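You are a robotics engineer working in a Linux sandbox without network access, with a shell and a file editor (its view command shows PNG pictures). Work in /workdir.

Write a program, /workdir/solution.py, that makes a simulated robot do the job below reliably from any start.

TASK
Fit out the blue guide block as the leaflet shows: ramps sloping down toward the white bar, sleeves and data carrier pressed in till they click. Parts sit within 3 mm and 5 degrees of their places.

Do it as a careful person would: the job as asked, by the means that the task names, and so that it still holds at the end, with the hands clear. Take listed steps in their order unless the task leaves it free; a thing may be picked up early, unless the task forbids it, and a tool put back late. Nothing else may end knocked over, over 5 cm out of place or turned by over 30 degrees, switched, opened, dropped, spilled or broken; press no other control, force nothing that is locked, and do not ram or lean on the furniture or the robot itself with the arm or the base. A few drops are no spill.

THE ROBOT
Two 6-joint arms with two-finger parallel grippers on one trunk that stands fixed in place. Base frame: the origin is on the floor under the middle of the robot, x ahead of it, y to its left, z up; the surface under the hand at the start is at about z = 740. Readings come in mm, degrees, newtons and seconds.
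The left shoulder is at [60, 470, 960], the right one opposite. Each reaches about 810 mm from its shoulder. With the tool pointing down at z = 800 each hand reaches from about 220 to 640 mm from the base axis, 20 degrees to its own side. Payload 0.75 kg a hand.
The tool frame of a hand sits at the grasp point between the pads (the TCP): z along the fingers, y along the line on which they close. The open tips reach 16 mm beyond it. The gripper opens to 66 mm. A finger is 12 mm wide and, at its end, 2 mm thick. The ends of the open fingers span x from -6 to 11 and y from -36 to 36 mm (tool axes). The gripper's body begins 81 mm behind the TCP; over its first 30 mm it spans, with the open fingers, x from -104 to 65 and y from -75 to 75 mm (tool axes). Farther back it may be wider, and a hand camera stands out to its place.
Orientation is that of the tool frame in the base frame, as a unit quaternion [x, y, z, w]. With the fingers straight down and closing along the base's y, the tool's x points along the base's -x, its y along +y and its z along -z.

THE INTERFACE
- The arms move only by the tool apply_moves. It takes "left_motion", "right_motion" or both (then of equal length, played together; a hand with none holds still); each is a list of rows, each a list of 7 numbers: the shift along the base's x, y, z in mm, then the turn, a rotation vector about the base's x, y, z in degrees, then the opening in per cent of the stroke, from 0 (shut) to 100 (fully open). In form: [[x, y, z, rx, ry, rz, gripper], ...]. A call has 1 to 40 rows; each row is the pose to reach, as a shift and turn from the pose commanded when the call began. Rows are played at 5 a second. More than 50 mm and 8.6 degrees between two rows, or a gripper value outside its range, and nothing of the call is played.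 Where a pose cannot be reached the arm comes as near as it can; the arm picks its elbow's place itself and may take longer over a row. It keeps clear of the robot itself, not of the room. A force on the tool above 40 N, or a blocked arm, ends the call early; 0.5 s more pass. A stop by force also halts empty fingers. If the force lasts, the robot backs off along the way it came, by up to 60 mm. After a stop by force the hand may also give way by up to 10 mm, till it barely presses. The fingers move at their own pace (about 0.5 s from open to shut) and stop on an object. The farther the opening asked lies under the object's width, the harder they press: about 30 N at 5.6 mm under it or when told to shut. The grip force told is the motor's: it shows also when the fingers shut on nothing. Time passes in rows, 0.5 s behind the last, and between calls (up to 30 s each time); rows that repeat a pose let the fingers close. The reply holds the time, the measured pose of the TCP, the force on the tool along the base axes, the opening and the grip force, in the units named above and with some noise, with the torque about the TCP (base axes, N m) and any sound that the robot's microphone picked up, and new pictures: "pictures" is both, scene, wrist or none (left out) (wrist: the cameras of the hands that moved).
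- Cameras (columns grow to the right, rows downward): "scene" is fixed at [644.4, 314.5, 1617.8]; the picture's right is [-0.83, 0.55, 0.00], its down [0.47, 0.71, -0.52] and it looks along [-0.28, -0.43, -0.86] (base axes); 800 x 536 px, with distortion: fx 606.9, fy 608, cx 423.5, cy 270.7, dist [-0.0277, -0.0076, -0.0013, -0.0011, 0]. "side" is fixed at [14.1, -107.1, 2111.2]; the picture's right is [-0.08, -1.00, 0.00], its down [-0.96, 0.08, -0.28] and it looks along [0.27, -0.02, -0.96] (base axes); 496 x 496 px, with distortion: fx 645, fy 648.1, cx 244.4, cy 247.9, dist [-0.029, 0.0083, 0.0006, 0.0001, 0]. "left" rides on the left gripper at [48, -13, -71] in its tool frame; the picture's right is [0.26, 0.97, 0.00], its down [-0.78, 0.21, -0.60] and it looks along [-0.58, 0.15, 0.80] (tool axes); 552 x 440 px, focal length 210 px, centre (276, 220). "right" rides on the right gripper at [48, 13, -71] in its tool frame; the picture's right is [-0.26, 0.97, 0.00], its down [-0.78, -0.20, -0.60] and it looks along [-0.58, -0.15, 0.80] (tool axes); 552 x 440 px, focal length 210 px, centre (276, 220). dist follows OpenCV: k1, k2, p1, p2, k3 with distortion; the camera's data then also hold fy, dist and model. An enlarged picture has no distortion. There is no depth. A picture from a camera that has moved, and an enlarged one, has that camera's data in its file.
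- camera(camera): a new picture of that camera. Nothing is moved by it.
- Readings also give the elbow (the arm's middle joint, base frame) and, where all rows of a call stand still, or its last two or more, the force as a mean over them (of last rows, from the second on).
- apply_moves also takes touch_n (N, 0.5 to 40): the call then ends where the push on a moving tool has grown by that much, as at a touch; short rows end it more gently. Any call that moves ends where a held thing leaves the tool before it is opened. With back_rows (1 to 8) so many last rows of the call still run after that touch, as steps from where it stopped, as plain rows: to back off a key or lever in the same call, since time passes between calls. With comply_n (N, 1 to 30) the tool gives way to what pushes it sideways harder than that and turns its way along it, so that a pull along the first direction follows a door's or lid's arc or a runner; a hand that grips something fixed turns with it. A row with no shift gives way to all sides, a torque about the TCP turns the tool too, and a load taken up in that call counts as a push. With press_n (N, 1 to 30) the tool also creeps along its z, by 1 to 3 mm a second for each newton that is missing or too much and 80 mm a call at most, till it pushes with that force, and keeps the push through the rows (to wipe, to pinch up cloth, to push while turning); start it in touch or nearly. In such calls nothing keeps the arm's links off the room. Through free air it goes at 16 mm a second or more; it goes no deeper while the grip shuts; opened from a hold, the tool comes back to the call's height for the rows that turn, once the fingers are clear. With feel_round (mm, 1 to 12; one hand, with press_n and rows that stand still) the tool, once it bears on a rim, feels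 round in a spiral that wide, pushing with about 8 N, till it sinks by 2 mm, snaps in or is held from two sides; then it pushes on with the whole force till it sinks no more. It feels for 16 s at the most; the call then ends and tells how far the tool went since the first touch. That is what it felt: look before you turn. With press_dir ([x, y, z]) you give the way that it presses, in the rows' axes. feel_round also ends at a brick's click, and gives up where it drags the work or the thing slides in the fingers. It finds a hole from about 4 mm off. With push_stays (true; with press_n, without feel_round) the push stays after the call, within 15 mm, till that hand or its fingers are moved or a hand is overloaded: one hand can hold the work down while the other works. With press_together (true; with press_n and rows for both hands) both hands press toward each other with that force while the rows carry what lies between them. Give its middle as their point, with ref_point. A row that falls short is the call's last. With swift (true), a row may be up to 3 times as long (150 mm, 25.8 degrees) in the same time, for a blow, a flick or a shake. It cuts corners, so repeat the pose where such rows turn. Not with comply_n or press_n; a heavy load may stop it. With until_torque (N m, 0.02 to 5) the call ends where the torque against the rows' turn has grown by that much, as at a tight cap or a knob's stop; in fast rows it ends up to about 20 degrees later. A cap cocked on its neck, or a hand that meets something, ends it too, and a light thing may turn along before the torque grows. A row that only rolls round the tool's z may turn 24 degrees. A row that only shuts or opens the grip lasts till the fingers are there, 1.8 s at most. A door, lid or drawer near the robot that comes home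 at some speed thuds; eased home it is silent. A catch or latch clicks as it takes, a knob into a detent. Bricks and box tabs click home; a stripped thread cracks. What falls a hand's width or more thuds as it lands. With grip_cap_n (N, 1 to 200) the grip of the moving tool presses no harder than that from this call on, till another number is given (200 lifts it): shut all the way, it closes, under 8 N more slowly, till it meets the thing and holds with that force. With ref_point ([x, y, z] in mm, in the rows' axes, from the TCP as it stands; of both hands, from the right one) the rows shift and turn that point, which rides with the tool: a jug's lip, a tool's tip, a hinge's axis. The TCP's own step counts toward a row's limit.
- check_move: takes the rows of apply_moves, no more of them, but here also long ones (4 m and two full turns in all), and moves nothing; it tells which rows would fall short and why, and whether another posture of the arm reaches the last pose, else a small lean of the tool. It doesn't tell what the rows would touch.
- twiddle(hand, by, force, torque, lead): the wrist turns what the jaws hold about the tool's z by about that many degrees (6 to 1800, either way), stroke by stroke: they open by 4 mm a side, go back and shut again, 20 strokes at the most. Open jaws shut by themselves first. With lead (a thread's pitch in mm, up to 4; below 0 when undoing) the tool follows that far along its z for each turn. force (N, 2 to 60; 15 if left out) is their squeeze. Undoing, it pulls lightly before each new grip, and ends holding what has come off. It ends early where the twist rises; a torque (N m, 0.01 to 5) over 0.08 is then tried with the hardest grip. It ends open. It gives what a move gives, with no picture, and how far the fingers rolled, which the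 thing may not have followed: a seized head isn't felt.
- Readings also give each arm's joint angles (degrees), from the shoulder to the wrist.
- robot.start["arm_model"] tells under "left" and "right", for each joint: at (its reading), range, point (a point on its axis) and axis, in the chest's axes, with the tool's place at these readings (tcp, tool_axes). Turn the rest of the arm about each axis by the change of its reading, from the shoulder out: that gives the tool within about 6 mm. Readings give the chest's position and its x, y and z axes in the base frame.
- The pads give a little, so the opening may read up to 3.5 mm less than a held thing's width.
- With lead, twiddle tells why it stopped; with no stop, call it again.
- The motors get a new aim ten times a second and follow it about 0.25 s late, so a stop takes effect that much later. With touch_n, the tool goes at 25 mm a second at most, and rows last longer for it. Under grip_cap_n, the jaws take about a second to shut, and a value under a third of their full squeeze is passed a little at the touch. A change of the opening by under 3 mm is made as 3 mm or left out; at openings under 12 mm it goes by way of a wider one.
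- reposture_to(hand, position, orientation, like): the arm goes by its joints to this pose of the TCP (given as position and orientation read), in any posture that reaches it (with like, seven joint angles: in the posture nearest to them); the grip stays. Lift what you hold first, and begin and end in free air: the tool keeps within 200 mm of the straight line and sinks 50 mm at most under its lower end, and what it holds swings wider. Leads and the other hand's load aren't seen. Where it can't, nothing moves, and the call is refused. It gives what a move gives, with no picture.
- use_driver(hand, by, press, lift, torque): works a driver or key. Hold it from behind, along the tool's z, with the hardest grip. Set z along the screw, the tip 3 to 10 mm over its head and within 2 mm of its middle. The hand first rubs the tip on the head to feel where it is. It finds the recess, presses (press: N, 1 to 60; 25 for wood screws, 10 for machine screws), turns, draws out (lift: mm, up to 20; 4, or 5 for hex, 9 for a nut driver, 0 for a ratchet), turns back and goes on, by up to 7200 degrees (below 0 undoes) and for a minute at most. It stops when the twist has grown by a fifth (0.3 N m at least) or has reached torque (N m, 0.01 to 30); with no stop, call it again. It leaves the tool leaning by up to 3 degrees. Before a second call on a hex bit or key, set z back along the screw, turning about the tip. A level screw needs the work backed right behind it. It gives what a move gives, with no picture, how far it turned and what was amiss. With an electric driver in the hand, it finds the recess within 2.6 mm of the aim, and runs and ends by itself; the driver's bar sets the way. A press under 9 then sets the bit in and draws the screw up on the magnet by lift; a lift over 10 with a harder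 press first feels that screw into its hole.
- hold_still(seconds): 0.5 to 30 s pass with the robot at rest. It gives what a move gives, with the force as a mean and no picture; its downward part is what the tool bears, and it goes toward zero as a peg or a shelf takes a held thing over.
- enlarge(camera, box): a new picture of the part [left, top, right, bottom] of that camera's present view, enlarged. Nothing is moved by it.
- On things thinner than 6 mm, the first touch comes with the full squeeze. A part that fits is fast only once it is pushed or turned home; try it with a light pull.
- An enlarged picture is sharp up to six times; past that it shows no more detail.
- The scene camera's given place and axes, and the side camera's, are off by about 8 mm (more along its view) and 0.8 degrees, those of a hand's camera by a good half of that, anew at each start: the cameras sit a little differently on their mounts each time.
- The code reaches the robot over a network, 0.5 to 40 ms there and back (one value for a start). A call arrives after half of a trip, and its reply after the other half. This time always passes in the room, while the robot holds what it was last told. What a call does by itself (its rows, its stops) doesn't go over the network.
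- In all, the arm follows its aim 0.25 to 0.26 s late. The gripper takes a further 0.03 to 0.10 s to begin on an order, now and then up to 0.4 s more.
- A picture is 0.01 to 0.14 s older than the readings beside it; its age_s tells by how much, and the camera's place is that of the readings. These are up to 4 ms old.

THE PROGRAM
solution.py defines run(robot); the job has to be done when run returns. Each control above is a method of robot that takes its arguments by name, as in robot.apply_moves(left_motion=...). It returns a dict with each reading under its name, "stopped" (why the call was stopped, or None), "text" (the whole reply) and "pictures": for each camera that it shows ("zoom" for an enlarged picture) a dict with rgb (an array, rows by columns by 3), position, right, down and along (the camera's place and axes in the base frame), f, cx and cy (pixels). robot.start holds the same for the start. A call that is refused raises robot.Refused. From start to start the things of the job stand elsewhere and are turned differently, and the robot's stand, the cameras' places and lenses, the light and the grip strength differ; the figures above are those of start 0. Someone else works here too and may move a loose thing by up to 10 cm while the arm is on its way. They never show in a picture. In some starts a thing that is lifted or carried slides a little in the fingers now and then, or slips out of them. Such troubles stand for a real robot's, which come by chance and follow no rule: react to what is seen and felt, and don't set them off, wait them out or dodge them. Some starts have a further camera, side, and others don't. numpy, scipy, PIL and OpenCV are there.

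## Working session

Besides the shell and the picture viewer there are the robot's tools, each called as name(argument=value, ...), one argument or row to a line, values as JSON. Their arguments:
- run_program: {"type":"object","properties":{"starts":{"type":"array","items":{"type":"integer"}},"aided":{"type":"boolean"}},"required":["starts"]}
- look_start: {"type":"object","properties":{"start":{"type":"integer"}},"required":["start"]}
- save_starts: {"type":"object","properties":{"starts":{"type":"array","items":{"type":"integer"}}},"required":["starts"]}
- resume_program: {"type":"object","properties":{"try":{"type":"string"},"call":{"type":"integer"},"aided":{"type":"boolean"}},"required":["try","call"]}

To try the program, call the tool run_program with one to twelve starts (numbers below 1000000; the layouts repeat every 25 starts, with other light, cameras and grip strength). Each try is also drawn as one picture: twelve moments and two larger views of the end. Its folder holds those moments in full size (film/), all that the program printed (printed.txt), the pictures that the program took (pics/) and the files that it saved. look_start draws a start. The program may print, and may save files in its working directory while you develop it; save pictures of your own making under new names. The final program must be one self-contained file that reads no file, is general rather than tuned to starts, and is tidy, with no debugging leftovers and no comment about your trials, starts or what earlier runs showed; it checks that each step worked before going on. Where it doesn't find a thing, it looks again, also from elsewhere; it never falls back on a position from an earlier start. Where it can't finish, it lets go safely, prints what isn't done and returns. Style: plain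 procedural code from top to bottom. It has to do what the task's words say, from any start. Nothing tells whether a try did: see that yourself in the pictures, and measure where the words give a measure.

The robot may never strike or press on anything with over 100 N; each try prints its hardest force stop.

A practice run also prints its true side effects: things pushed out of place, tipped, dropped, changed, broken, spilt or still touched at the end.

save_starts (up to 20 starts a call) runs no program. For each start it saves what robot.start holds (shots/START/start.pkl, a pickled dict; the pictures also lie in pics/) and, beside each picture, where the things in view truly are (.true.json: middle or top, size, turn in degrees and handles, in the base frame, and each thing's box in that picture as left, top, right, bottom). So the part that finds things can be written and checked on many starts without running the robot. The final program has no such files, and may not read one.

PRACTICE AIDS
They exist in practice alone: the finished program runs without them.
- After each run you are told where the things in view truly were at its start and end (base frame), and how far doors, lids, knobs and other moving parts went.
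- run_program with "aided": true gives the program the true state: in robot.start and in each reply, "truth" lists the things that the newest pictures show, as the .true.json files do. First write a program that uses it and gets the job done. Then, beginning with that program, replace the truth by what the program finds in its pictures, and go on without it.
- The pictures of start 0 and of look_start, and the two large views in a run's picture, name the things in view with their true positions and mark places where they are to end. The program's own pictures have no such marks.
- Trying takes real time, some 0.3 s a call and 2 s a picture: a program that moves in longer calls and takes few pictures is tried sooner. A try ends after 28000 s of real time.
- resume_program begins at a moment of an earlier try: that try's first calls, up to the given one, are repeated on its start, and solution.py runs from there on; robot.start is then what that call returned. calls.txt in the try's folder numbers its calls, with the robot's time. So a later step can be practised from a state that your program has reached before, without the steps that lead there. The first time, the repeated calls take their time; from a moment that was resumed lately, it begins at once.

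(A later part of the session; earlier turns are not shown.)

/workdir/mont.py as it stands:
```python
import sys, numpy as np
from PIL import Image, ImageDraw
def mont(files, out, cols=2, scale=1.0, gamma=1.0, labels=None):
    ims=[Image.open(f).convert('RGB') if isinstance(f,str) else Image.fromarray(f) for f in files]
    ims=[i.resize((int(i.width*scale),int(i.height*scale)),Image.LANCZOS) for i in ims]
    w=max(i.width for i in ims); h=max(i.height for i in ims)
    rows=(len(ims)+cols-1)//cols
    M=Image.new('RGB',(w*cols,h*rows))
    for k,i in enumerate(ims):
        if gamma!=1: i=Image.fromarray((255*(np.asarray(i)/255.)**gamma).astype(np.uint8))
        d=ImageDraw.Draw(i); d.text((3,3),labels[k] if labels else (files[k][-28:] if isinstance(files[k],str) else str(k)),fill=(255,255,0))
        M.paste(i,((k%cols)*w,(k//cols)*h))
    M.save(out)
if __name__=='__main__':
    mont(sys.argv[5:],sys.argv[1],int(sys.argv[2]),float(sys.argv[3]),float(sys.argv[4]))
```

```bash
cd /workdir; ls runs/003_start0 runs/003_start0/pics | head -80; cat runs/003_start0/printed.txt | cut -c1-220 | head -90
```

```text
runs/003_start0:
calls.txt
film
film.png
log.pkl
pics
printed.txt
solution.py

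runs/003_start0/pics:
000_left.json
000_left.png
000_right.json
000_right.png
000_scene.json
000_scene.png
000_side.json
000_side.png
004_scene.json
004_scene.png
005_side.json
005_side.png
006_zoom.json
006_zoom.png
007_zoom.json
007_zoom.png
008_zoom.json
008_zoom.png
009_zoom.json
009_zoom.png
010_right.json
010_right.png
011_zoom.json
011_zoom.png
012_right.json
012_right.png
013_zoom.json
013_zoom.png
014_right.json
014_right.png
016_zoom.json
016_zoom.png
017_right.json
017_right.png
018_zoom.json
018_zoom.png
020_right.json
020_right.png
021_right.json
021_right.png
023_right.json
023_right.png
024_right.json
024_right.png
025_right.json
025_right.png
027_right.json
027_right.png
028_right.json
028_right.png
029_right.json
029_right.png
031_right.json
031_right.png
032_right.json
032_right.png
034_right.json
034_right.png
035_right.json
035_right.png
036_right.json
036_right.png
038_right.json
038_right.png
039_right.json
039_right.png
1 left [ 250.  420. 1050.] err [ 4.  -0.8 10.1] [-0.9  0.   0. ] F [9.9, -3.7, 4.3] q [13.8, -30.3, 0.0, 118.2, 0.9, 91.9, 13.8] None t 3.8
2 right [ 250. -420. 1050.] err [-0.7 -1.1  1.7] [ 0.1  0.5 -0.1] F [8.3, 3.3, 5.8] q [14.3, -30.9, 0.0, 120.2, 0.2, 91.1, 14.4] None t 6.1
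taken dict_keys(['stopped', 'text', 'taken', 'pictures'])
t 7.417919874191284
9 right [ 400. -200.  930.] err [-3.1 -5.5  0.7] [ 0.2  0.7 -0.3] F [-10.1, -9.6, -2.2] q [37.9, 17.3, 0.0, 91.7, 0.6, 71.4, -0.1] None t 9.1
clock: 9.1
left_position: [252.6, 419.4, 1059.5]
left_orientation: [0.0, 1.0, -0.008, -0.001]
left_ft_force: [7.8, -2.0, 2.2]
left_mean force: [7.07, -3.06, 2.56]
left_ft_torque: [0.05, -0.2, 0.02]
left_gripper_width: 65.9
left_grasp_force: 0.0
left_joint angles: [13.8, -30.5, 0.0, 118.5, 0.9, 92.0, 13.8]
left_elbow: [-38.0, 494.1, 1249.1]
right_position: [396.9, -205.5, 930.7]
right_orientation: [-0.323, 0.946, 0.004, -0.005]
right_ft_force: [-10.1, -9.6, -2.2]
right_mean force: [-9.88, -8.18, -1.39]
right_ft_torque: [-0.1, -0.01, -0.01]
right_gripper_width: 65.9
right_grasp_force: 0.0
right_joint angles: [37.9, 17.3, 0.0, 91.7, 0.6, 71.4, -0.1]
right_elbow: [175.1, -379.9, 1229.1]
right joints allow a turn about the tool's z of: [170.0, -170.0]
chest position: [-0.1, 0.0, 960.0]
chest axes: [[1.0, 0.0, 0.0], [0.0, 1.0, 0.0], [0.0, 0.0, 1.0]]
11 right [ 400. -200.  930.] err [-3.4 -4.4  0.8] [ 0.2  0.5 -0.1] F [-7.6, -7.4, -0.5] q [38.0, 17.4, 0.0, 91.7, 0.5, 71.3, -0.1] None t 10.9
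13 right [ 400. -200.  930.] err [-2.9 -4.3  0.8] [ 0.2  0.4 -0.1] F [-5.4, -4.0, 0.7] q [38.1, 17.4, 0.0, 91.6, 0.4, 71.2, -0.1] None t 12.2
15 right [ 400. -200.  930.] err [-3.  -3.7  1. ] [ 0.3  0.5 -0.1] F [-6.2, -6.0, 0.2] q [38.1, 17.4, 0.0, 91.6, 0.6, 71.2, -0.1] None t 13.6
17 right [ 400. -200.  930.] err [-2.9 -3.   0.9] [ 0.6  0.4 -0.1] F [-3.5, -2.6, 0.3] q [38.1, 17.4, 0.0, 91.6, 0.7, 71.1, -0.1] None t 15.1
t 15.263769149780273
18 right [ 400. -200.  880.] err [-1.4 -1.6  5.9] [ 0.6  0.2 -0.1] F [2.3, 2.4, 5.1] q [38.1, 20.9, 0.0, 95.5, 0.8, 63.4, -0.2] None t 16.4
19 right [ 400. -200.  880.] err [-2.6 -3.3 -9.3] [-0.6  1.7 -0.1] F [11.0, 9.2, -3.3] q [38.2, 13.1, 0.0, 113.3, 0.7, 35.2, -0.3] None t 18.1
20 right [ 400. -200.  880.] err [-3.5 -2.  -8.9] [-0.5  1.3  0.4] F [10.1, 7.4, -5.3] q [38.4, 8.4, 0.0, 129.1, 4.7, 4.0, -4.4] None t 19.9
21 right [ 420. -100.  880.] err [-4.1 -2.7 -0.9] [0.1 0.5 0.5] F [-10.6, -8.5, 0.9] q [45.5, 18.9, 0.0, 110.9, 4.8, 10.6, -5.2] None t 21.6
22 right [450.   0. 880.] err [-2.8 -5.1 -3.8] [-0.1  0.7  0.3] F [-10.0, -12.0, 1.7] q [50.0, 32.7, 0.0, 89.8, 2.2, 13.1, -2.1] None t 23.3
23 right [440. -20. 880.] err [-3.3 -3.1 -3.1] [-0.1  0.7  0.3] F [-11.6, -12.6, -0.3] q [49.6, 33.3, 0.0, 81.8, 1.4, 35.4, -1.5] None t 24.9
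24 right [ 400. -150.  900.] err [ -2.7  -0.5 -13.1] [-0.7  0.7  0.1] F [10.3, 10.8, -3.7] q [43.6, 16.5, 0.0, 104.5, -0.4, 40.0, 40.6] None t 27.4
25 right [ 400. -150.  900.] err [ -5.   -4.2 -12.9] [-1.   2.3  0.3] F [1.5, 2.4, -5.7] q [42.9, 16.4, 0.0, 104.3, 1.5, 41.7, -41.4] None t 31.1
26 right [ 400. -150.  900.] err [-3.8 -2.9 -0.2] [0.2 0.7 0.2] F [-10.3, -6.0, -0.1] q [37.4, 17.4, 0.0, 100.6, 18.6, 49.1, -53.5] None t 32.6
27 right [ 400. -150.  900.] err [-2.5 -3.6 -0.9] [-0.2  0.1  0.2] F [-7.0, -12.0, -2.0] q [49.6, 18.1, 0.0, 99.6, -19.6, 50.8, 60.2] None t 36.4
28 right [ 330. -280.  900.] err [-2.2  0.1 -3.9] [-0.2  0.7  0.2] F [9.3, 8.4, -4.2] q [35.2, 3.4, 0.0, 118.9, 0.3, 58.4, -0.2] None t 38.7
29 right [ 330. -280.  900.] err [-2.2 -1.  -2.9] [0.1 1.  0.4] F [8.2, 7.9, -1.3] q [34.7, -10.9, 0.0, 141.3, 2.5, 20.4, -2.7] None t 40.6
30 right [ 330. -280. 1000.] err [-3.9 -1.9 -0.5] [0.4 0.1 0.2] F [-9.3, -6.2, -5.8] q [35.0, -5.1, 0.0, 107.6, 0.5, 77.4, -0.2] None t 42.5
31 right [ 460. -280.  900.] err [-4.8 -2.4  0.3] [-0.3  0.1  0.1] F [-10.5, -6.5, -0.3] q [25.5, 20.9, 0.0, 92.4, -0.3, 66.9, 60.5] None t 45.9
32 right [ 460. -280.  900.] err [-4.1 -2.2  0.5] [-1.1  0.4  0.1] F [-13.0, -6.1, -1.7] q [25.7, 21.4, 0.0, 91.6, -0.8, 67.7, 120.8] None t 49.0
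t 39.045624017715454
33 right [ 400. -200.  900.] err [-1.3 -2.5 -9. ] [-0.5  1.4  0.3] F [7.2, 6.0, -5.0] q [38.1, 9.1, 0.0, 116.0, 0.8, 31.3, -0.6] None t 54.5
34 right [ 401. -200.  900.] err [-2.4 -2.5 -8.9] [-0.5  1.4  0.3] F [7.4, 4.6, -4.8] q [38.1, 9.1, 0.0, 116.1, 0.8, 31.3, -0.6] None t 55.5
35 right [ 402. -200.  900.] err [-3.6 -2.5 -8.8] [-0.5  1.4  0.3] F [1.0, 1.4, -5.6] q [38.1, 9.1, 0.0, 116.0, 1.0, 31.3, -0.9] None t 56.4
36 right [ 403. -200.  900.] err [-4.5 -2.5 -8.6] [-0.5  1.4  0.3] F [2.2, 2.7, -5.3] q [38.1, 9.1, 0.0, 116.0, 1.0, 31.3, -0.9] None t 57.3
37 right [ 404. -200.  900.] err [-5.3 -2.5 -8.2] [-0.4  1.3  0.3] F [-1.8, -0.4, -4.9] q [38.0, 9.0, 0.0, 116.0, 1.0, 31.4, -1.0] None t 58.2
38 right [ 405. -200.  900.] err [-5.6 -2.9 -8. ] [-0.4  1.3  0.3] F [-3.3, -1.7, -5.5] q [37.9, 9.0, 0.0, 116.0, 1.1, 31.4, -1.2] None t 59.1
39 right [ 406. -200.  900.] err [-5.2 -3.1 -6.8] [-0.4  1.2  0.3] F [-5.2, -2.7, -5.4] q [37.7, 9.0, 0.0, 115.7, 1.3, 31.5, -1.5] None t 60.0
40 right [ 405. -200.  900.] err [-4.  -3.  -6.6] [-0.4  1.2  0.3] F [0.6, 1.1, -2.9] q [37.7, 9.0, 0.0, 115.7, 1.3, 31.5, -1.5] None t 61.0
41 right [ 404. -200.  900.] err [-3.  -3.  -6.4] [-0.3  1.2  0.3] F [1.6, 0.4, -2.0] q [37.7, 9.0, 0.0, 115.7, 1.3, 31.5, -1.5] None t 61.9
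42 right [ 403. -200.  900.] err [-2.2 -2.6 -6.3] [-0.3  1.2  0.2] F [3.0, 1.4, -1.8] q [37.8, 9.0, 0.0, 115.7, 1.3, 31.5, -1.2] None t 62.8
43 right [ 402. -200.  900.] err [-1.5 -2.4 -6.4] [-0.3  1.2  0.2] F [10.1, 6.6, -2.3] q [37.9, 9.0, 0.0, 115.7, 1.2, 31.5, -1.2] None t 63.7
44 right [ 401. -200.  900.] err [-1.6 -2.1 -7. ] [-0.3  1.3  0.2] F [9.7, 6.8, -1.5] q [38.0, 9.0, 0.0, 115.8, 1.1, 31.5, -0.9] None t 64.6
45 right [ 400. -200.  900.] err [-2.1 -2.4 -8.1] [-0.4  1.4  0.3] F [11.3, 7.4, -2.3] q [38.2, 8.9, 0.0, 116.1, 1.0, 31.4, -0.7] None t 65.5
46 right [ 400. -199.  900.] err [-2.3 -3.3 -8.1] [-0.4  1.4  0.3] F [9.2, 4.5, -2.9] q [38.2, 8.9, 0.0, 116.1, 0.9, 31.4, -0.6] None t 66.5
47 right [ 400. -198.  900.] err [-3.2 -3.  -7.8] [-0.4  1.4  0.3] F [6.1, 3.5, -1.0] q [38.4, 8.9, 0.0, 116.1, 0.7, 31.4, -0.3] None t 67.4
48 right [ 400. -197.  900.] err [-3.6 -3.5 -7.7] [-0.4  1.4  0.3] F [2.8, -0.8, -5.1] q [38.5, 8.9, 0.0, 116.1, 0.7, 31.4, -0.1] None t 68.3
49 right [ 400. -196.  900.] err [-4.  -4.1 -7.9] [-0.4  1.3  0.2] F [1.8, 0.7, -4.2] q [38.6, 8.9, 0.0, 116.1, 0.6, 31.4, 0.1] None t 69.2
50 right [ 400. -195.  900.] err [-4.3 -4.4 -7.3] [-0.4  1.3  0.2] F [-0.9, -2.6, -3.9] q [38.8, 8.8, 0.0, 116.1, 0.5, 31.4, 0.4] None t 70.1
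51 right [ 400. -194.  900.] err [-4.6 -4.  -6.8] [-0.3  1.3  0.2] F [-5.0, -3.6, -3.8] q [39.0, 8.8, 0.0, 116.0, 0.3, 31.4, 0.7] None t 71.1
52 right [ 400. -195.  900.] err [-4.5 -2.9 -6.6] [-0.3  1.3  0.2] F [-2.5, -1.5, -2.6] q [39.0, 8.8, 0.0, 115.9, 0.3, 31.4, 0.7] None t 72.0
53 right [ 400. -196.  900.] err [-4.3 -1.8 -6.4] [-0.3  1.2  0.2] F [0.9, 1.5, -3.1] q [39.0, 8.8, 0.0, 115.9, 0.3, 31.4, 0.6] None t 72.9
54 right [ 400. -197.  900.] err [-3.5 -1.8 -6.1] [-0.4  1.2  0.3] F [1.1, 3.3, -1.5] q [38.8, 8.8, 0.0, 115.9, 0.4, 31.4, 0.2] None t 73.8
55 right [ 400. -198.  900.] err [-3.2 -1.1 -6.1] [-0.4  1.2  0.3] F [3.5, 3.8, -2.6] q [38.7, 8.8, 0.0, 115.9, 0.5, 31.4, 0.1] None t 74.7
56 right [ 400. -199.  900.] err [-2.7 -1.2 -6.4] [-0.4  1.2  0.3] F [5.8, 5.5, -1.5] q [38.5, 8.8, 0.0, 116.0, 0.6, 31.4, -0.2] None t 75.7
57 right [ 400. -200.  900.] err [-2.4 -0.7 -6.4] [-0.4  1.2  0.3] F [6.6, 6.0, -1.9] q [38.4, 8.8, 0.0, 116.0, 0.7, 31.4, -0.4] None t 76.6
58 right [ 400. -200.  901.] err [-2.5 -0.8 -7.4] [-0.4  1.2  0.3] F [7.3, 6.7, -2.7] q [38.4, 8.8, 0.0, 116.0, 0.7, 31.4, -0.4] None t 77.5
59 right [ 400. -200.  902.] err [-2.8 -1.  -8.5] [-0.4  1.2  0.3] F [6.0, 6.6, -4.7] q [38.4, 8.8, 0.0, 116.0, 0.7, 31.5, -0.4] None t 78.4
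60 right [ 400. -200.  903.] err [-3.5 -1.6 -9.8] [-0.6  1.5  0.3] F [4.7, 4.6, -5.9] q [38.4, 8.7, 0.0, 116.0, 0.7, 31.8, -0.4] None t 79.3
61 right [ 400. -200.  904.] err [ -3.6  -2.5 -10.6] [-0.6  1.6  0.3] F [5.2, 4.6, -7.1] q [38.3, 8.7, 0.0, 116.0, 0.8, 32.0, -0.6] None t 80.2
62 right [ 400. -200.  905.] err [ -3.8  -2.7 -11.5] [-0.6  1.6  0.3] F [4.7, 3.7, -6.2] q [38.3, 8.6, 0.0, 116.0, 0.8, 32.1, -0.6] None t 81.2
63 right [ 400. -200.  906.] err [ -4.5  -3.  -12. ] [-0.9  1.7  0.3] F [0.7, 2.3, -6.4] q [38.3, 8.5, 0.0, 116.0, 0.8, 32.4, -0.5] None t 82.1
64 right [ 400. -200.  905.] err [ -4.4  -3.  -10.8] [-0.9  1.7  0.3] F [3.6, 3.8, -5.3] q [38.3, 8.5, 0.0, 116.0, 0.8, 32.4, -0.6] None t 83.0
65 right [ 400. -200.  904.] err [-4.3 -2.9 -9.5] [-0.7  1.7  0.3] F [3.9, 3.1, -2.9] q [38.3, 8.4, 0.0, 116.0, 0.8, 32.4, -0.6] None t 83.9
66 right [ 400. -200.  903.] err [-3.9 -2.8 -8.1] [-0.7  1.7  0.3] F [3.7, 3.9, -2.8] q [38.3, 8.4, 0.0, 116.0, 0.8, 32.3, -0.6] None t 84.8
67 right [ 400. -200.  902.] err [-3.2 -2.1 -6.6] [-0.4  1.3  0.3] F [6.1, 5.8, -1.0] q [38.3, 8.4, 0.0, 116.0, 0.8, 32.0, -0.6] None t 85.8
68 right [ 400. -200.  901.] err [-2.1 -1.6 -4.9] [-0.2  1.1  0.3] F [5.6, 4.3, 0.1] q [38.3, 8.4, 0.0, 116.0, 0.8, 31.6, -0.6] None t 86.7
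69 right [ 400. -200.  900.] err [-2.  -1.5 -3.8] [-0.2  1.   0.3] F [3.0, 3.0, 0.6] q [38.3, 8.4, 0.0, 116.1, 0.8, 31.5, -0.6] None t 87.6
t 57.180071115493774
{'stopped': None, 'text': 'right hand would fall short: row 1 (row 1: joint 2 at its end (1 is at the shoulder); short by 151.0 mm and 0.0 degrees; no clear posture reaches the last pose from here)', 'right hand would fa
```

```bash
cd /workdir; python3 - <<'E'
import pickle
from mont import mont
L=pickle.load(open('runs/003_start0/log.pkl','rb'))
im=lambda i:list(L[i][2]['pictures'].values())[0]['rgb']
ids=[9,11,13,15,10,12,14,16,19,22,24,32]
mont([im(i) for i in ids],'my/a.png',4,0.9,0.6,[str(i) for i in ids])
E
```

```text
(no output)
```

View /workdir/my/a.png

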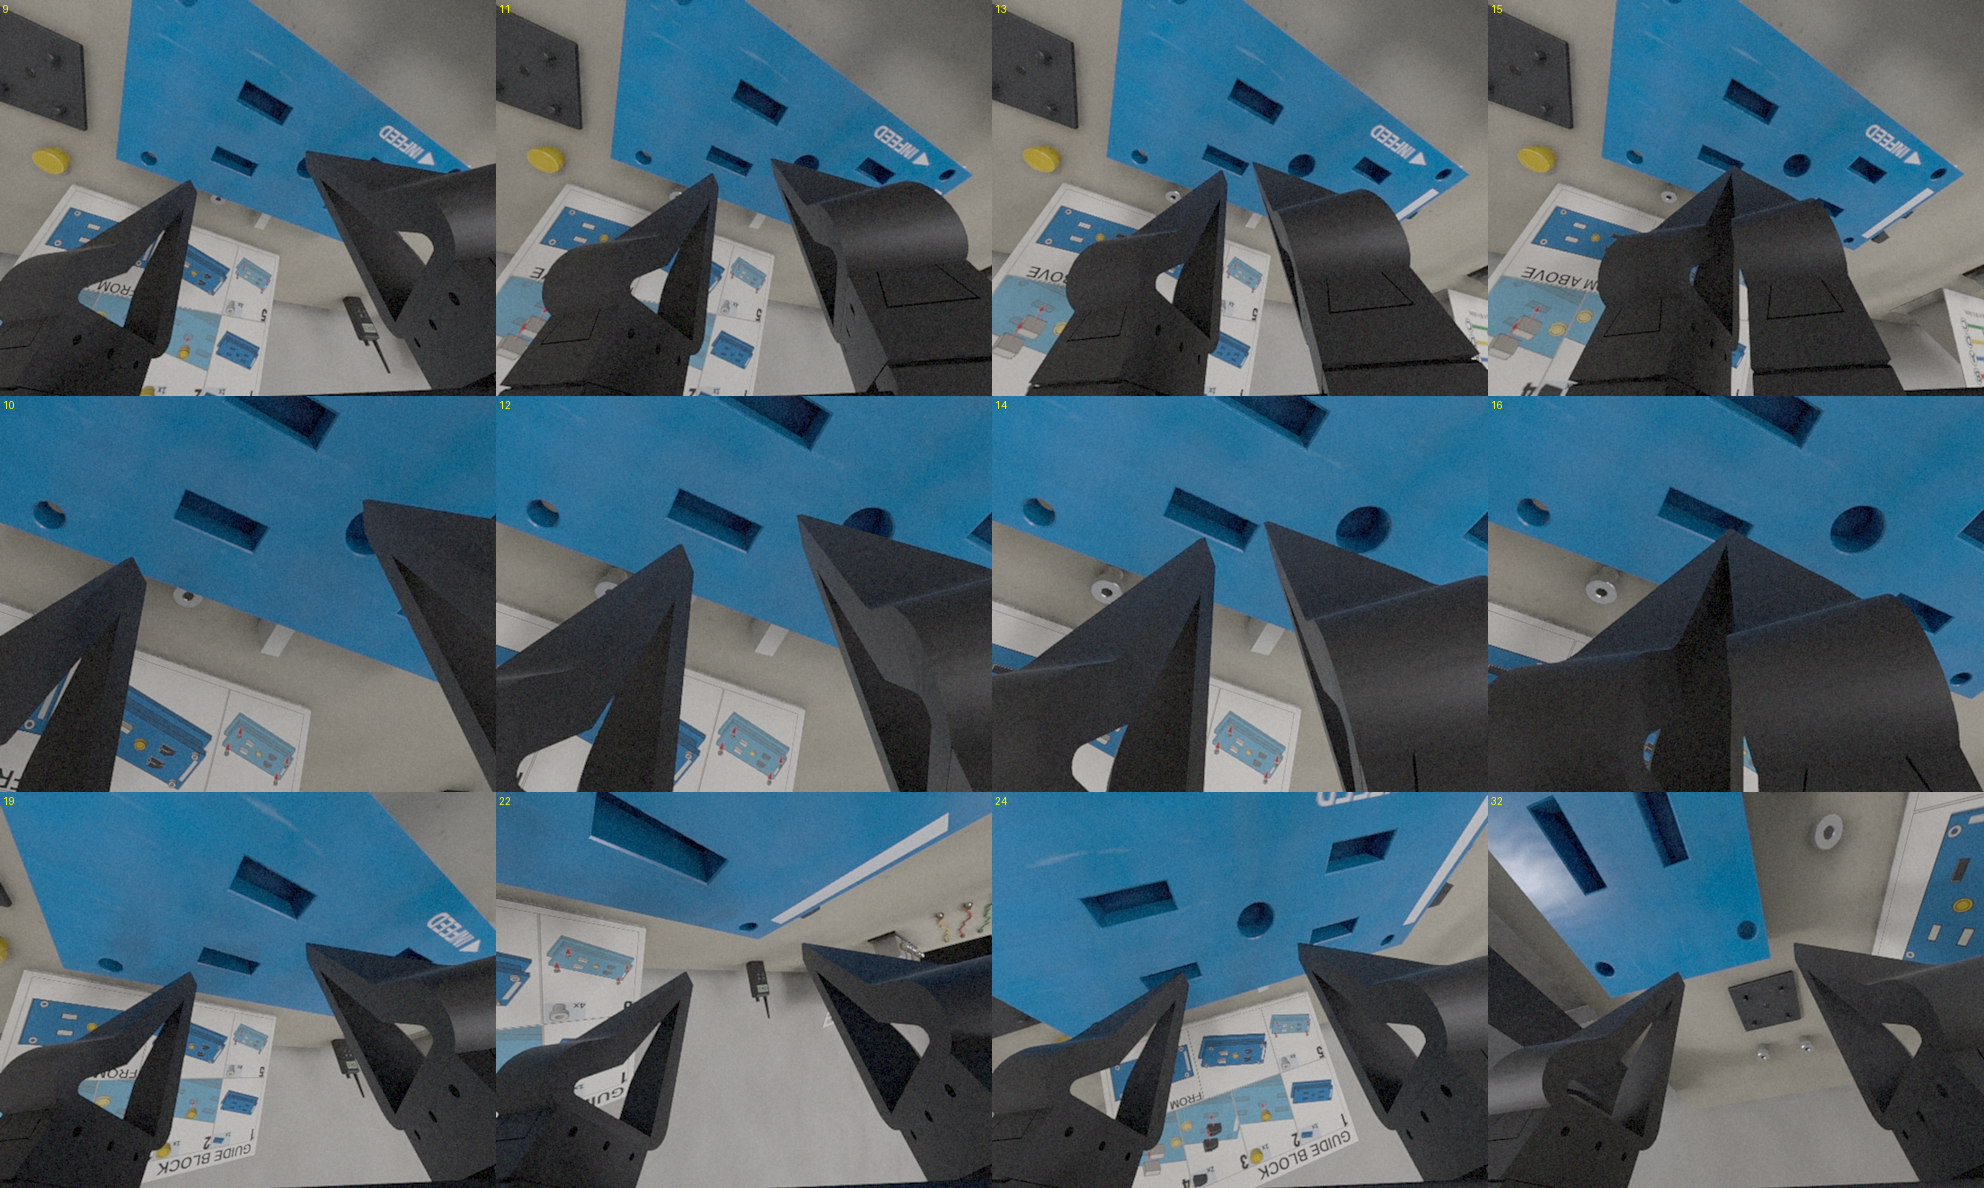

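```bash
cd /workdir; cat > t1.py <<'E'
import pickle, numpy as np, cv2
from mont import mont
L=pickle.load(open('runs/003_start0/log.pkl','rb'))
def proj(p,X):
    R=np.array([p['right'],p['down'],p['along']]); c=(X-p['position'])@R.T
    return c[...,:2]/c[...,2:]*p['f']+[p['cx'],p['cy']]
def rect(p,z,s=4):
    u,v=np.meshgrid(np.arange(-220,220,1/s),np.arange(110,-110,-1/s))
    a=np.radians(-93); X=np.stack([405+u*np.cos(a)-v*np.sin(a),-115+u*np.sin(a)+v*np.cos(a),0*u+z],-1)
    m=proj(p,X).astype(np.float32)
    return cv2.remap(p['rgb'],m[...,0],m[...,1],cv2.INTER_CUBIC)
ims=[rect(L[i][2]['pictures']['zoom'],825) for i in (5,6)]
a=np.where(ims[0].sum(-1,keepdims=True)>0,ims[0],ims[1])
ims=[rect(L[i][2]['pictures']['zoom'],825) for i in (7,8)]
b=np.where(ims[0].sum(-1,keepdims=True)>0,ims[0],ims[1])
mont([a,b],'my/a.png',1,1,0.7)
E
python3 t1.py
```

```text
(no output)
```

View /workdir/my/a.png

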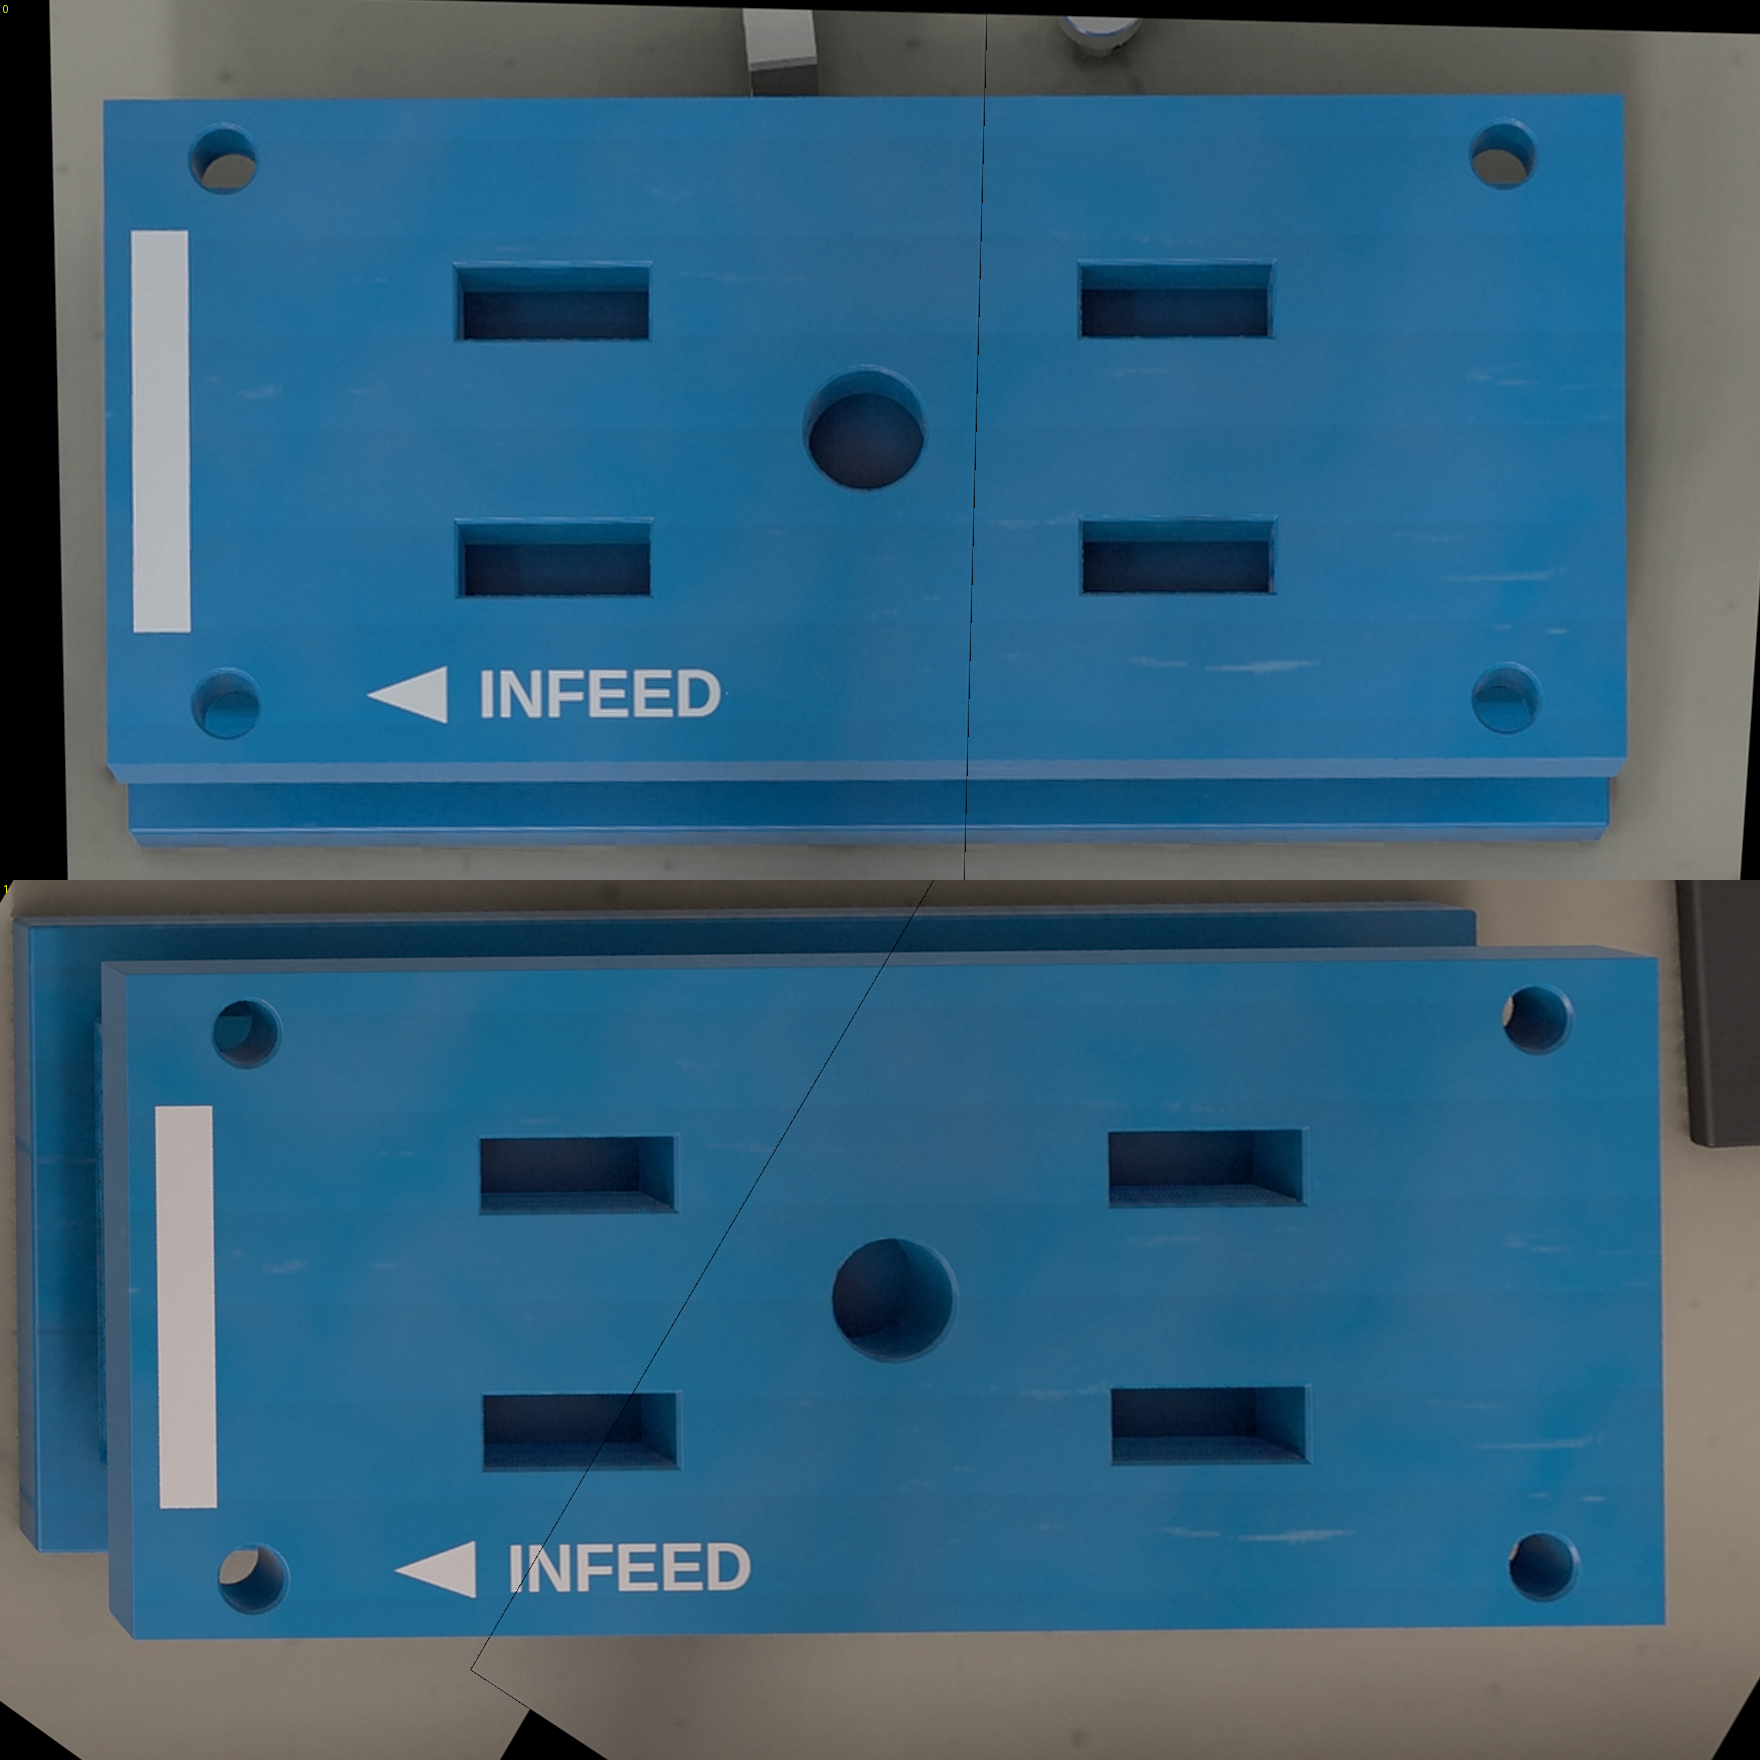

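```bash
cd /workdir; cat > t2.py <<'E'
import pickle, numpy as np
from scipy.spatial.transform import Rotation as Rot
np.set_printoptions(precision=2,suppress=True,linewidth=200)
L=pickle.load(open('runs/003_start0/log.pkl','rb'))
M=L[0][2]['arm_model']
J=[0,1,3,4,5,6]
def fk(m,q):
    R=np.eye(3); t=np.zeros(3); ax=[];pt=[]
    for j,a in zip(J,q):
        w=np.array(m['axis'][j]); w/=np.linalg.norm(w); p=np.array(m['point'][j])
        ax.append(R@w); pt.append(R@p+t)
        Q=Rot.from_rotvec(w*np.radians(a-m['at'][j])).as_matrix()
        t=t+R@(p-Q@p); R=R@Q
    return R@np.array(m['tcp'])+t+[0,0,960], R@np.array(m['tool_axes']).T, np.array(ax), np.array(pt)+[0,0,960]
def ik(m,p,R,q):
    q=np.array(q,float)
    for _ in range(20):
        p0,R0,ax,pt=fk(m,q)
        Jm=np.vstack([np.cross(ax,p0-pt).T,ax.T*200])
        e=np.r_[p-p0,Rot.from_matrix(R@R0.T).as_rotvec()*200]
        q+=np.degrees(np.linalg.solve(Jm.T@Jm+1e-2*np.eye(6),Jm.T@e))
    return q
if __name__=='__main__':
  for h in M:
    p,R,ax,pt=fk(M[h],np.zeros(6)); print(h,p,R,ax,pt,sep='\n')
  m=M['right']; prev=None
  for i,(k,a,r) in enumerate(L):
    if k!='move' or a['h']!='right': continue
    q=np.array(r['right_joint angles'])[J]; p,R,ax,pt=fk(m,q)
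    Rr=Rot.from_quat(r['right_orientation']).as_matrix()
    qc=ik(m,a['p'],a['R'],q)
    Jm=np.vstack([np.cross(ax,p-pt).T/1000,ax.T])
    tau=Jm.T@np.r_[r['right_ft_force'],r['right_ft_torque']]
    if i<46 or i>57: print(i,'fk',(p-r['right_position']).round(1),'q-qc',q-qc,'dq',np.sign((q-prev).round(0)) if prev is not None else '','tau',tau)
    prev=q
E
python3 t2.py
```

```text
left
[ 119.55  470.03 1759.72]
[[ 1.  0. -0.]
 [-0.  1. -0.]
 [ 0.  0.  1.]]
[[ 0.  0. -1.]
 [-0.  1.  0.]
 [-0.  1. -0.]
 [-0. -0. -1.]
 [ 0.  1. -0.]
 [ 0.  0. -1.]]
[[  60.    470.    912.  ]
 [  60.    470.    960.  ]
 [ 119.57  469.99 1260.04]
 [ 119.62  470.05 1459.99]
 [ 119.6   469.95 1560.  ]
 [ 119.62  470.04 1664.71]]
right
[ 119.56 -469.89 1759.75]
[[ 1. -0. -0.]
 [ 0.  1. -0.]
 [ 0.  0.  1.]]
[[ 0.  0.  1.]
 [-0.  1.  0.]
 [-0.  1. -0.]
 [-0.  0.  1.]
 [-0.  1. -0.]
 [ 0. -0.  1.]]
[[  60.   -470.    911.9 ]
 [  60.   -470.    960.  ]
 [ 119.53 -470.02 1260.04]
 [ 119.58 -470.   1460.04]
 [ 119.55 -469.99 1560.04]
 [ 119.62 -469.99 1664.75]]
2 fk [0.  0.2 0.3] q-qc [-0.41  0.08 -0.43  0.19  0.71 -0.27] dq  tau [ 0.22 -0.07 -3.22  0.13 -1.51  0.  ]
9 fk [-0.2  0.3  0.7] q-qc [-0.54 -0.91  1.11  0.6   0.16 -0.5 ] dq [ 1.  1. -1.  0. -1. -1.] tau [-0.57  1.39  4.8  -0.35  2.82  0.01]
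11 fk [ 0.1 -0.3 -0.2] q-qc [-0.44 -0.81  1.11  0.5   0.06 -0.5 ] dq [0. 0. 0. 0. 0. 0.] tau [-0.54  0.83  3.59 -0.13  2.41  0.06]
13 fk [-0.   0.4  0.3] q-qc [-0.34 -0.81  1.01  0.4  -0.04 -0.5 ] dq [0. 0. 0. 0. 0. 0.] tau [ 0.1   0.19  2.1   0.1   1.64 -0.01]
15 fk [-0.3  0.4  0.1] q-qc [-0.34 -0.81  1.01  0.6  -0.04 -0.5 ] dq [0. 0. 0. 0. 0. 0.] tau [-0.35  0.33  2.66 -0.31  1.88 -0.02]
17 fk [-0.3  0.1  0.2] q-qc [-0.34 -0.81  1.01  0.7  -0.14 -0.5 ] dq [0. 0. 0. 0. 0. 0.] tau [ 0.06  0.17  1.38 -0.03  1.04  0.  ]
18 fk [-0.2  0.2  0. ] q-qc [-0.34 -1.    0.35  0.8   0.41 -0.6 ] dq [ 0.  1.  1.  0. -1.  0.] tau [ 0.18 -2.13 -2.15  0.15 -0.34  0.01]
19 fk [-0.   0.7  0.5] q-qc [-0.32  1.01  0.13  1.01  0.42 -1.  ] dq [ 0. -1.  1.  0. -1.  0.] tau [ 0.15  0.52 -3.9   0.05 -2.14  0.01]
20 fk [-0.5 -0.1 -0.5] q-qc [ -0.22   0.88   0.42  10.66   0.14 -10.77] dq [ 0. -1.  1.  1. -1. -1.] tau [-0.25  1.5  -2.65  0.06 -0.96  0.06]
21 fk [ 0.2 -0.3 -0.4] q-qc [-0.2  -0.52  1.    3.76 -0.13 -3.89] dq [ 1.  1. -1.  0.  1. -1.] tau [ 0.88  0.39  4.1  -0.01  1.74 -0.04]
22 fk [ 0.2 -0.3  0.2] q-qc [-0.4  -0.49  1.41  3.4  -0.36 -3.5 ] dq [ 1.  1. -1. -1.  1.  1.] tau [ 0.03  0.27  4.07 -0.08  1.98 -0.06]
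23 fk [-0.1  0.1  0.1] q-qc [-0.17 -0.38  1.14  1.21 -0.31 -1.1 ] dq [ 0.  1. -1. -1.  1.  1.] tau [0.41 1.27 4.94 0.11 2.68 0.05]
24 fk [-0.3  0.2  0.5] q-qc [ 0.31  1.2   0.68 -0.29 -0.91  0.29] dq [-1. -1.  1. -1.  1.  1.] tau [ 0.36  0.33 -4.23  0.03 -2.88 -0.03]
25 fk [-0.4  0.   0.4] q-qc [-0.4   1.09  0.51  1.7   0.77 -1.79] dq [-1.  0.  0.  1.  1. -1.] tau [ 0.37  2.48  0.93  0.03 -0.12 -0.05]
26 fk [-0.4  0.4  0.1] q-qc [-0.2  -0.48  0.77  0.76  0.43 -0.82] dq [-1.  1. -1.  1.  1. -1.] tau [ 1.23  0.49  3.65 -0.14  2.05 -0.06]
27 fk [-0.2 -0.2  0.4] q-qc [-0.05 -0.69  1.19 -0.11 -0.43 -0.14] dq [ 1.  1. -1. -1.  1.  1.] tau [-1.76  1.49  4.83  0.16  2.51  0.03]
28 fk [-0.1 -0.  -0.1] q-qc [ 0.08  0.5   0.26  0.3  -0.1  -0.27] dq [-1. -1.  1.  1.  1. -1.] tau [ 0.53  0.29 -3.72  0.17 -2.79 -0.05]
29 fk [-0.2  0.1  0. ] q-qc [-0.47  0.21  0.19  2.74  0.36 -3.02] dq [ 0. -1.  1.  1. -1. -1.] tau [ 0.59  0.01 -3.43  0.07 -1.52 -0.06]
30 fk [-0.2  0.3 -0. ] q-qc [-0.12 -0.86  1.06  0.5  -0.35 -0.27] dq [ 0.  1. -1. -1.  1.  1.] tau [ 0.09  1.17  4.38 -0.06  1.96  0.01]
31 fk [ 0.1 -0.1  0.4] q-qc [ 0.11 -0.87  1.25 -0.34 -0.2   0.17] dq [-1.  1. -1. -1. -1.  1.] tau [-0.66  1.18  4.31 -0.15  2.77  0.06]
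32 fk [ 0.5 -0.   0.2] q-qc [ 0.3  -0.35  0.42 -0.84  0.65  0.45] dq [ 0.  0. -1.  0.  1.  1.] tau [ 0.03  1.3   4.72  0.12  2.57 -0.01]
33 fk [-0.   0.1  0.3] q-qc [-0.45  1.02  0.11  1.25  0.22 -1.43] dq [ 1. -1.  1.  1. -1. -1.] tau [ 0.14  1.25 -1.97 -0.07 -1.58 -0.07]
34 fk [-0.4 -0.3 -0.4] q-qc [-0.34  0.9   0.39  1.16  0.17 -1.27] dq [0. 0. 0. 0. 0. 0.] tau [-0.38  1.19 -1.8  -0.21 -1.48 -0.08]
35 fk [0.1 0.3 0.1] q-qc [-0.24  0.77  0.47  1.28  0.12 -1.4 ] dq [0. 0. 0. 0. 0. 0.] tau [ 0.27  2.    0.93 -0.04 -0.16 -0.08]
36 fk [-0.   0.3 -0.1] q-qc [-0.14  0.65  0.64  1.2   0.07 -1.24] dq [0. 0. 0. 0. 0. 0.] tau [ 0.37  1.77  0.23 -0.   -0.48 -0.07]
37 fk [ 0.1 -0.4  0.1] q-qc [-0.14  0.42  0.82  1.12  0.12 -1.18] dq [0. 0. 0. 0. 0. 0.] tau [ 0.38  2.05  2.01  0.    0.52 -0.05]
38 fk [-0.3 -0.4 -0.1] q-qc [-0.14  0.29  1.    1.14  0.07 -1.22] dq [0. 0. 0. 0. 0. 0.] tau [ 0.33  2.33  2.79 -0.01  0.82 -0.06]
39 fk [ 0.3 -0.2  0.3] q-qc [-0.24  0.17  0.88  1.25  0.11 -1.36] dq [0. 0. 0. 0. 0. 0.] tau [ 0.49  2.45  3.53  0.01  1.22 -0.06]
40 fk [ 0.1 -0.3  0.1] q-qc [-0.34  0.29  0.7   1.34  0.17 -1.52] dq [0. 0. 0. 0. 0. 0.] tau [ 0.26  1.25  0.62  0.    0.1  -0.05]
41 fk [ 0.1 -0.3 -0.1] q-qc [-0.44  0.42  0.52  1.42  0.22 -1.68] dq [0. 0. 0. 0. 0. 0.] tau [-0.28  0.79  0.14 -0.06 -0.09 -0.  ]
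42 fk [-0.2 -0.1 -0.2] q-qc [-0.44  0.55  0.34  1.5   0.27 -1.54] dq [0. 0. 0. 0. 0. 0.] tau [-0.34  0.57 -0.54 -0.01 -0.44  0.04]
43 fk [-0.3  0.2 -0.1] q-qc [-0.44  0.67  0.17  1.48  0.32 -1.7 ] dq [0. 0. 0. 0. 0. 0.] tau [-0.51  0.35 -3.35 -0.02 -1.87  0.07]
44 fk [-0.  -0.1 -0.1] q-qc [-0.44  0.8   0.09  1.46  0.37 -1.57] dq [0. 0. 0. 0. 0. 0.] tau [-0.37  0.06 -3.49  0.07 -1.84  0.11]
45 fk [-0.4  0.4  0.2] q-qc [-0.35  0.82  0.21  1.45  0.32 -1.53] dq [0. 0. 0. 0. 0. 0.] tau [-0.56  0.34 -3.77 -0.07 -2.02  0.04]
58 fk [-0.1  0.  -0.2] q-qc [-0.15  0.83  0.19  1.15  0.14 -1.23] dq [0. 0. 0. 0. 0. 0.] tau [ 0.29  0.34 -2.78  0.05 -1.76 -0.01]
59 fk [-0.   0.  -0.2] q-qc [-0.15  0.94  0.27  1.14  0.05 -1.23] dq [0. 0. 0. 0. 0. 0.] tau [ 0.63  1.17 -1.86  0.11 -1.5  -0.04]
60 fk [0.  0.1 0.4] q-qc [-0.15  0.95  0.35  1.14  0.17 -1.22] dq [0. 0. 0. 0. 0. 0.] tau [ 0.33  1.83 -0.67  0.02 -1.   -0.05]
61 fk [-0.   0.2 -0. ] q-qc [-0.25  1.05  0.43  1.24  0.18 -1.42] dq [0. 0. 0. 0. 0. 0.] tau [ 0.18  2.28 -0.45 -0.03 -1.02 -0.05]
62 fk [-0.   0.2  0.5] q-qc [-0.25  1.06  0.51  1.24  0.09 -1.42] dq [0. 0. 0. 0. 0. 0.] tau [-0.01  1.98 -0.38  0.   -0.89  0.  ]
63 fk [0.  0.  0.3] q-qc [-0.25  1.06  0.59  1.23  0.21 -1.31] dq [0. 0. 0. 0. 0. 0.] tau [ 0.58  2.32  1.09  0.1  -0.16 -0.02]
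64 fk [-0.1  0.   0.1] q-qc [-0.25  0.96  0.51  1.24  0.39 -1.42] dq [0. 0. 0. 0. 0. 0.] tau [ 0.33  1.98 -0.06  0.04 -0.49 -0.03]
65 fk [-0.1 -0.   0.5] q-qc [-0.25  0.75  0.43  1.24  0.58 -1.42] dq [0. 0. 0. 0. 0. 0.] tau [-0.    1.21 -0.53 -0.03 -0.4  -0.01]
66 fk [-0.2  0.1  0.3] q-qc [-0.25  0.65  0.35  1.24  0.67 -1.42] dq [0. 0. 0. 0. 0. 0.] tau [ 0.33  1.17 -0.65  0.05 -0.44 -0.02]
67 fk [-0.2 -0.   0.2] q-qc [-0.25  0.54  0.27  1.24  0.55 -1.43] dq [0. 0. 0. 0. 0. 0.] tau [ 0.37  0.17 -2.35 -0.01 -1.17 -0.08]
68 fk [-0.3  0.3  0.1] q-qc [-0.25  0.43  0.19  1.25  0.34 -1.43] dq [0. 0. 0. 0. 0. 0.] tau [-0.03 -0.19 -2.21 -0.03 -0.99 -0.02]
69 fk [-0.6 -0.  -0.5] q-qc [-0.25  0.32  0.21  1.25  0.42 -1.43] dq [0. 0. 0. 0. 0. 0.] tau [ 0.23 -0.23 -1.38  0.01 -0.52 -0.03]
```

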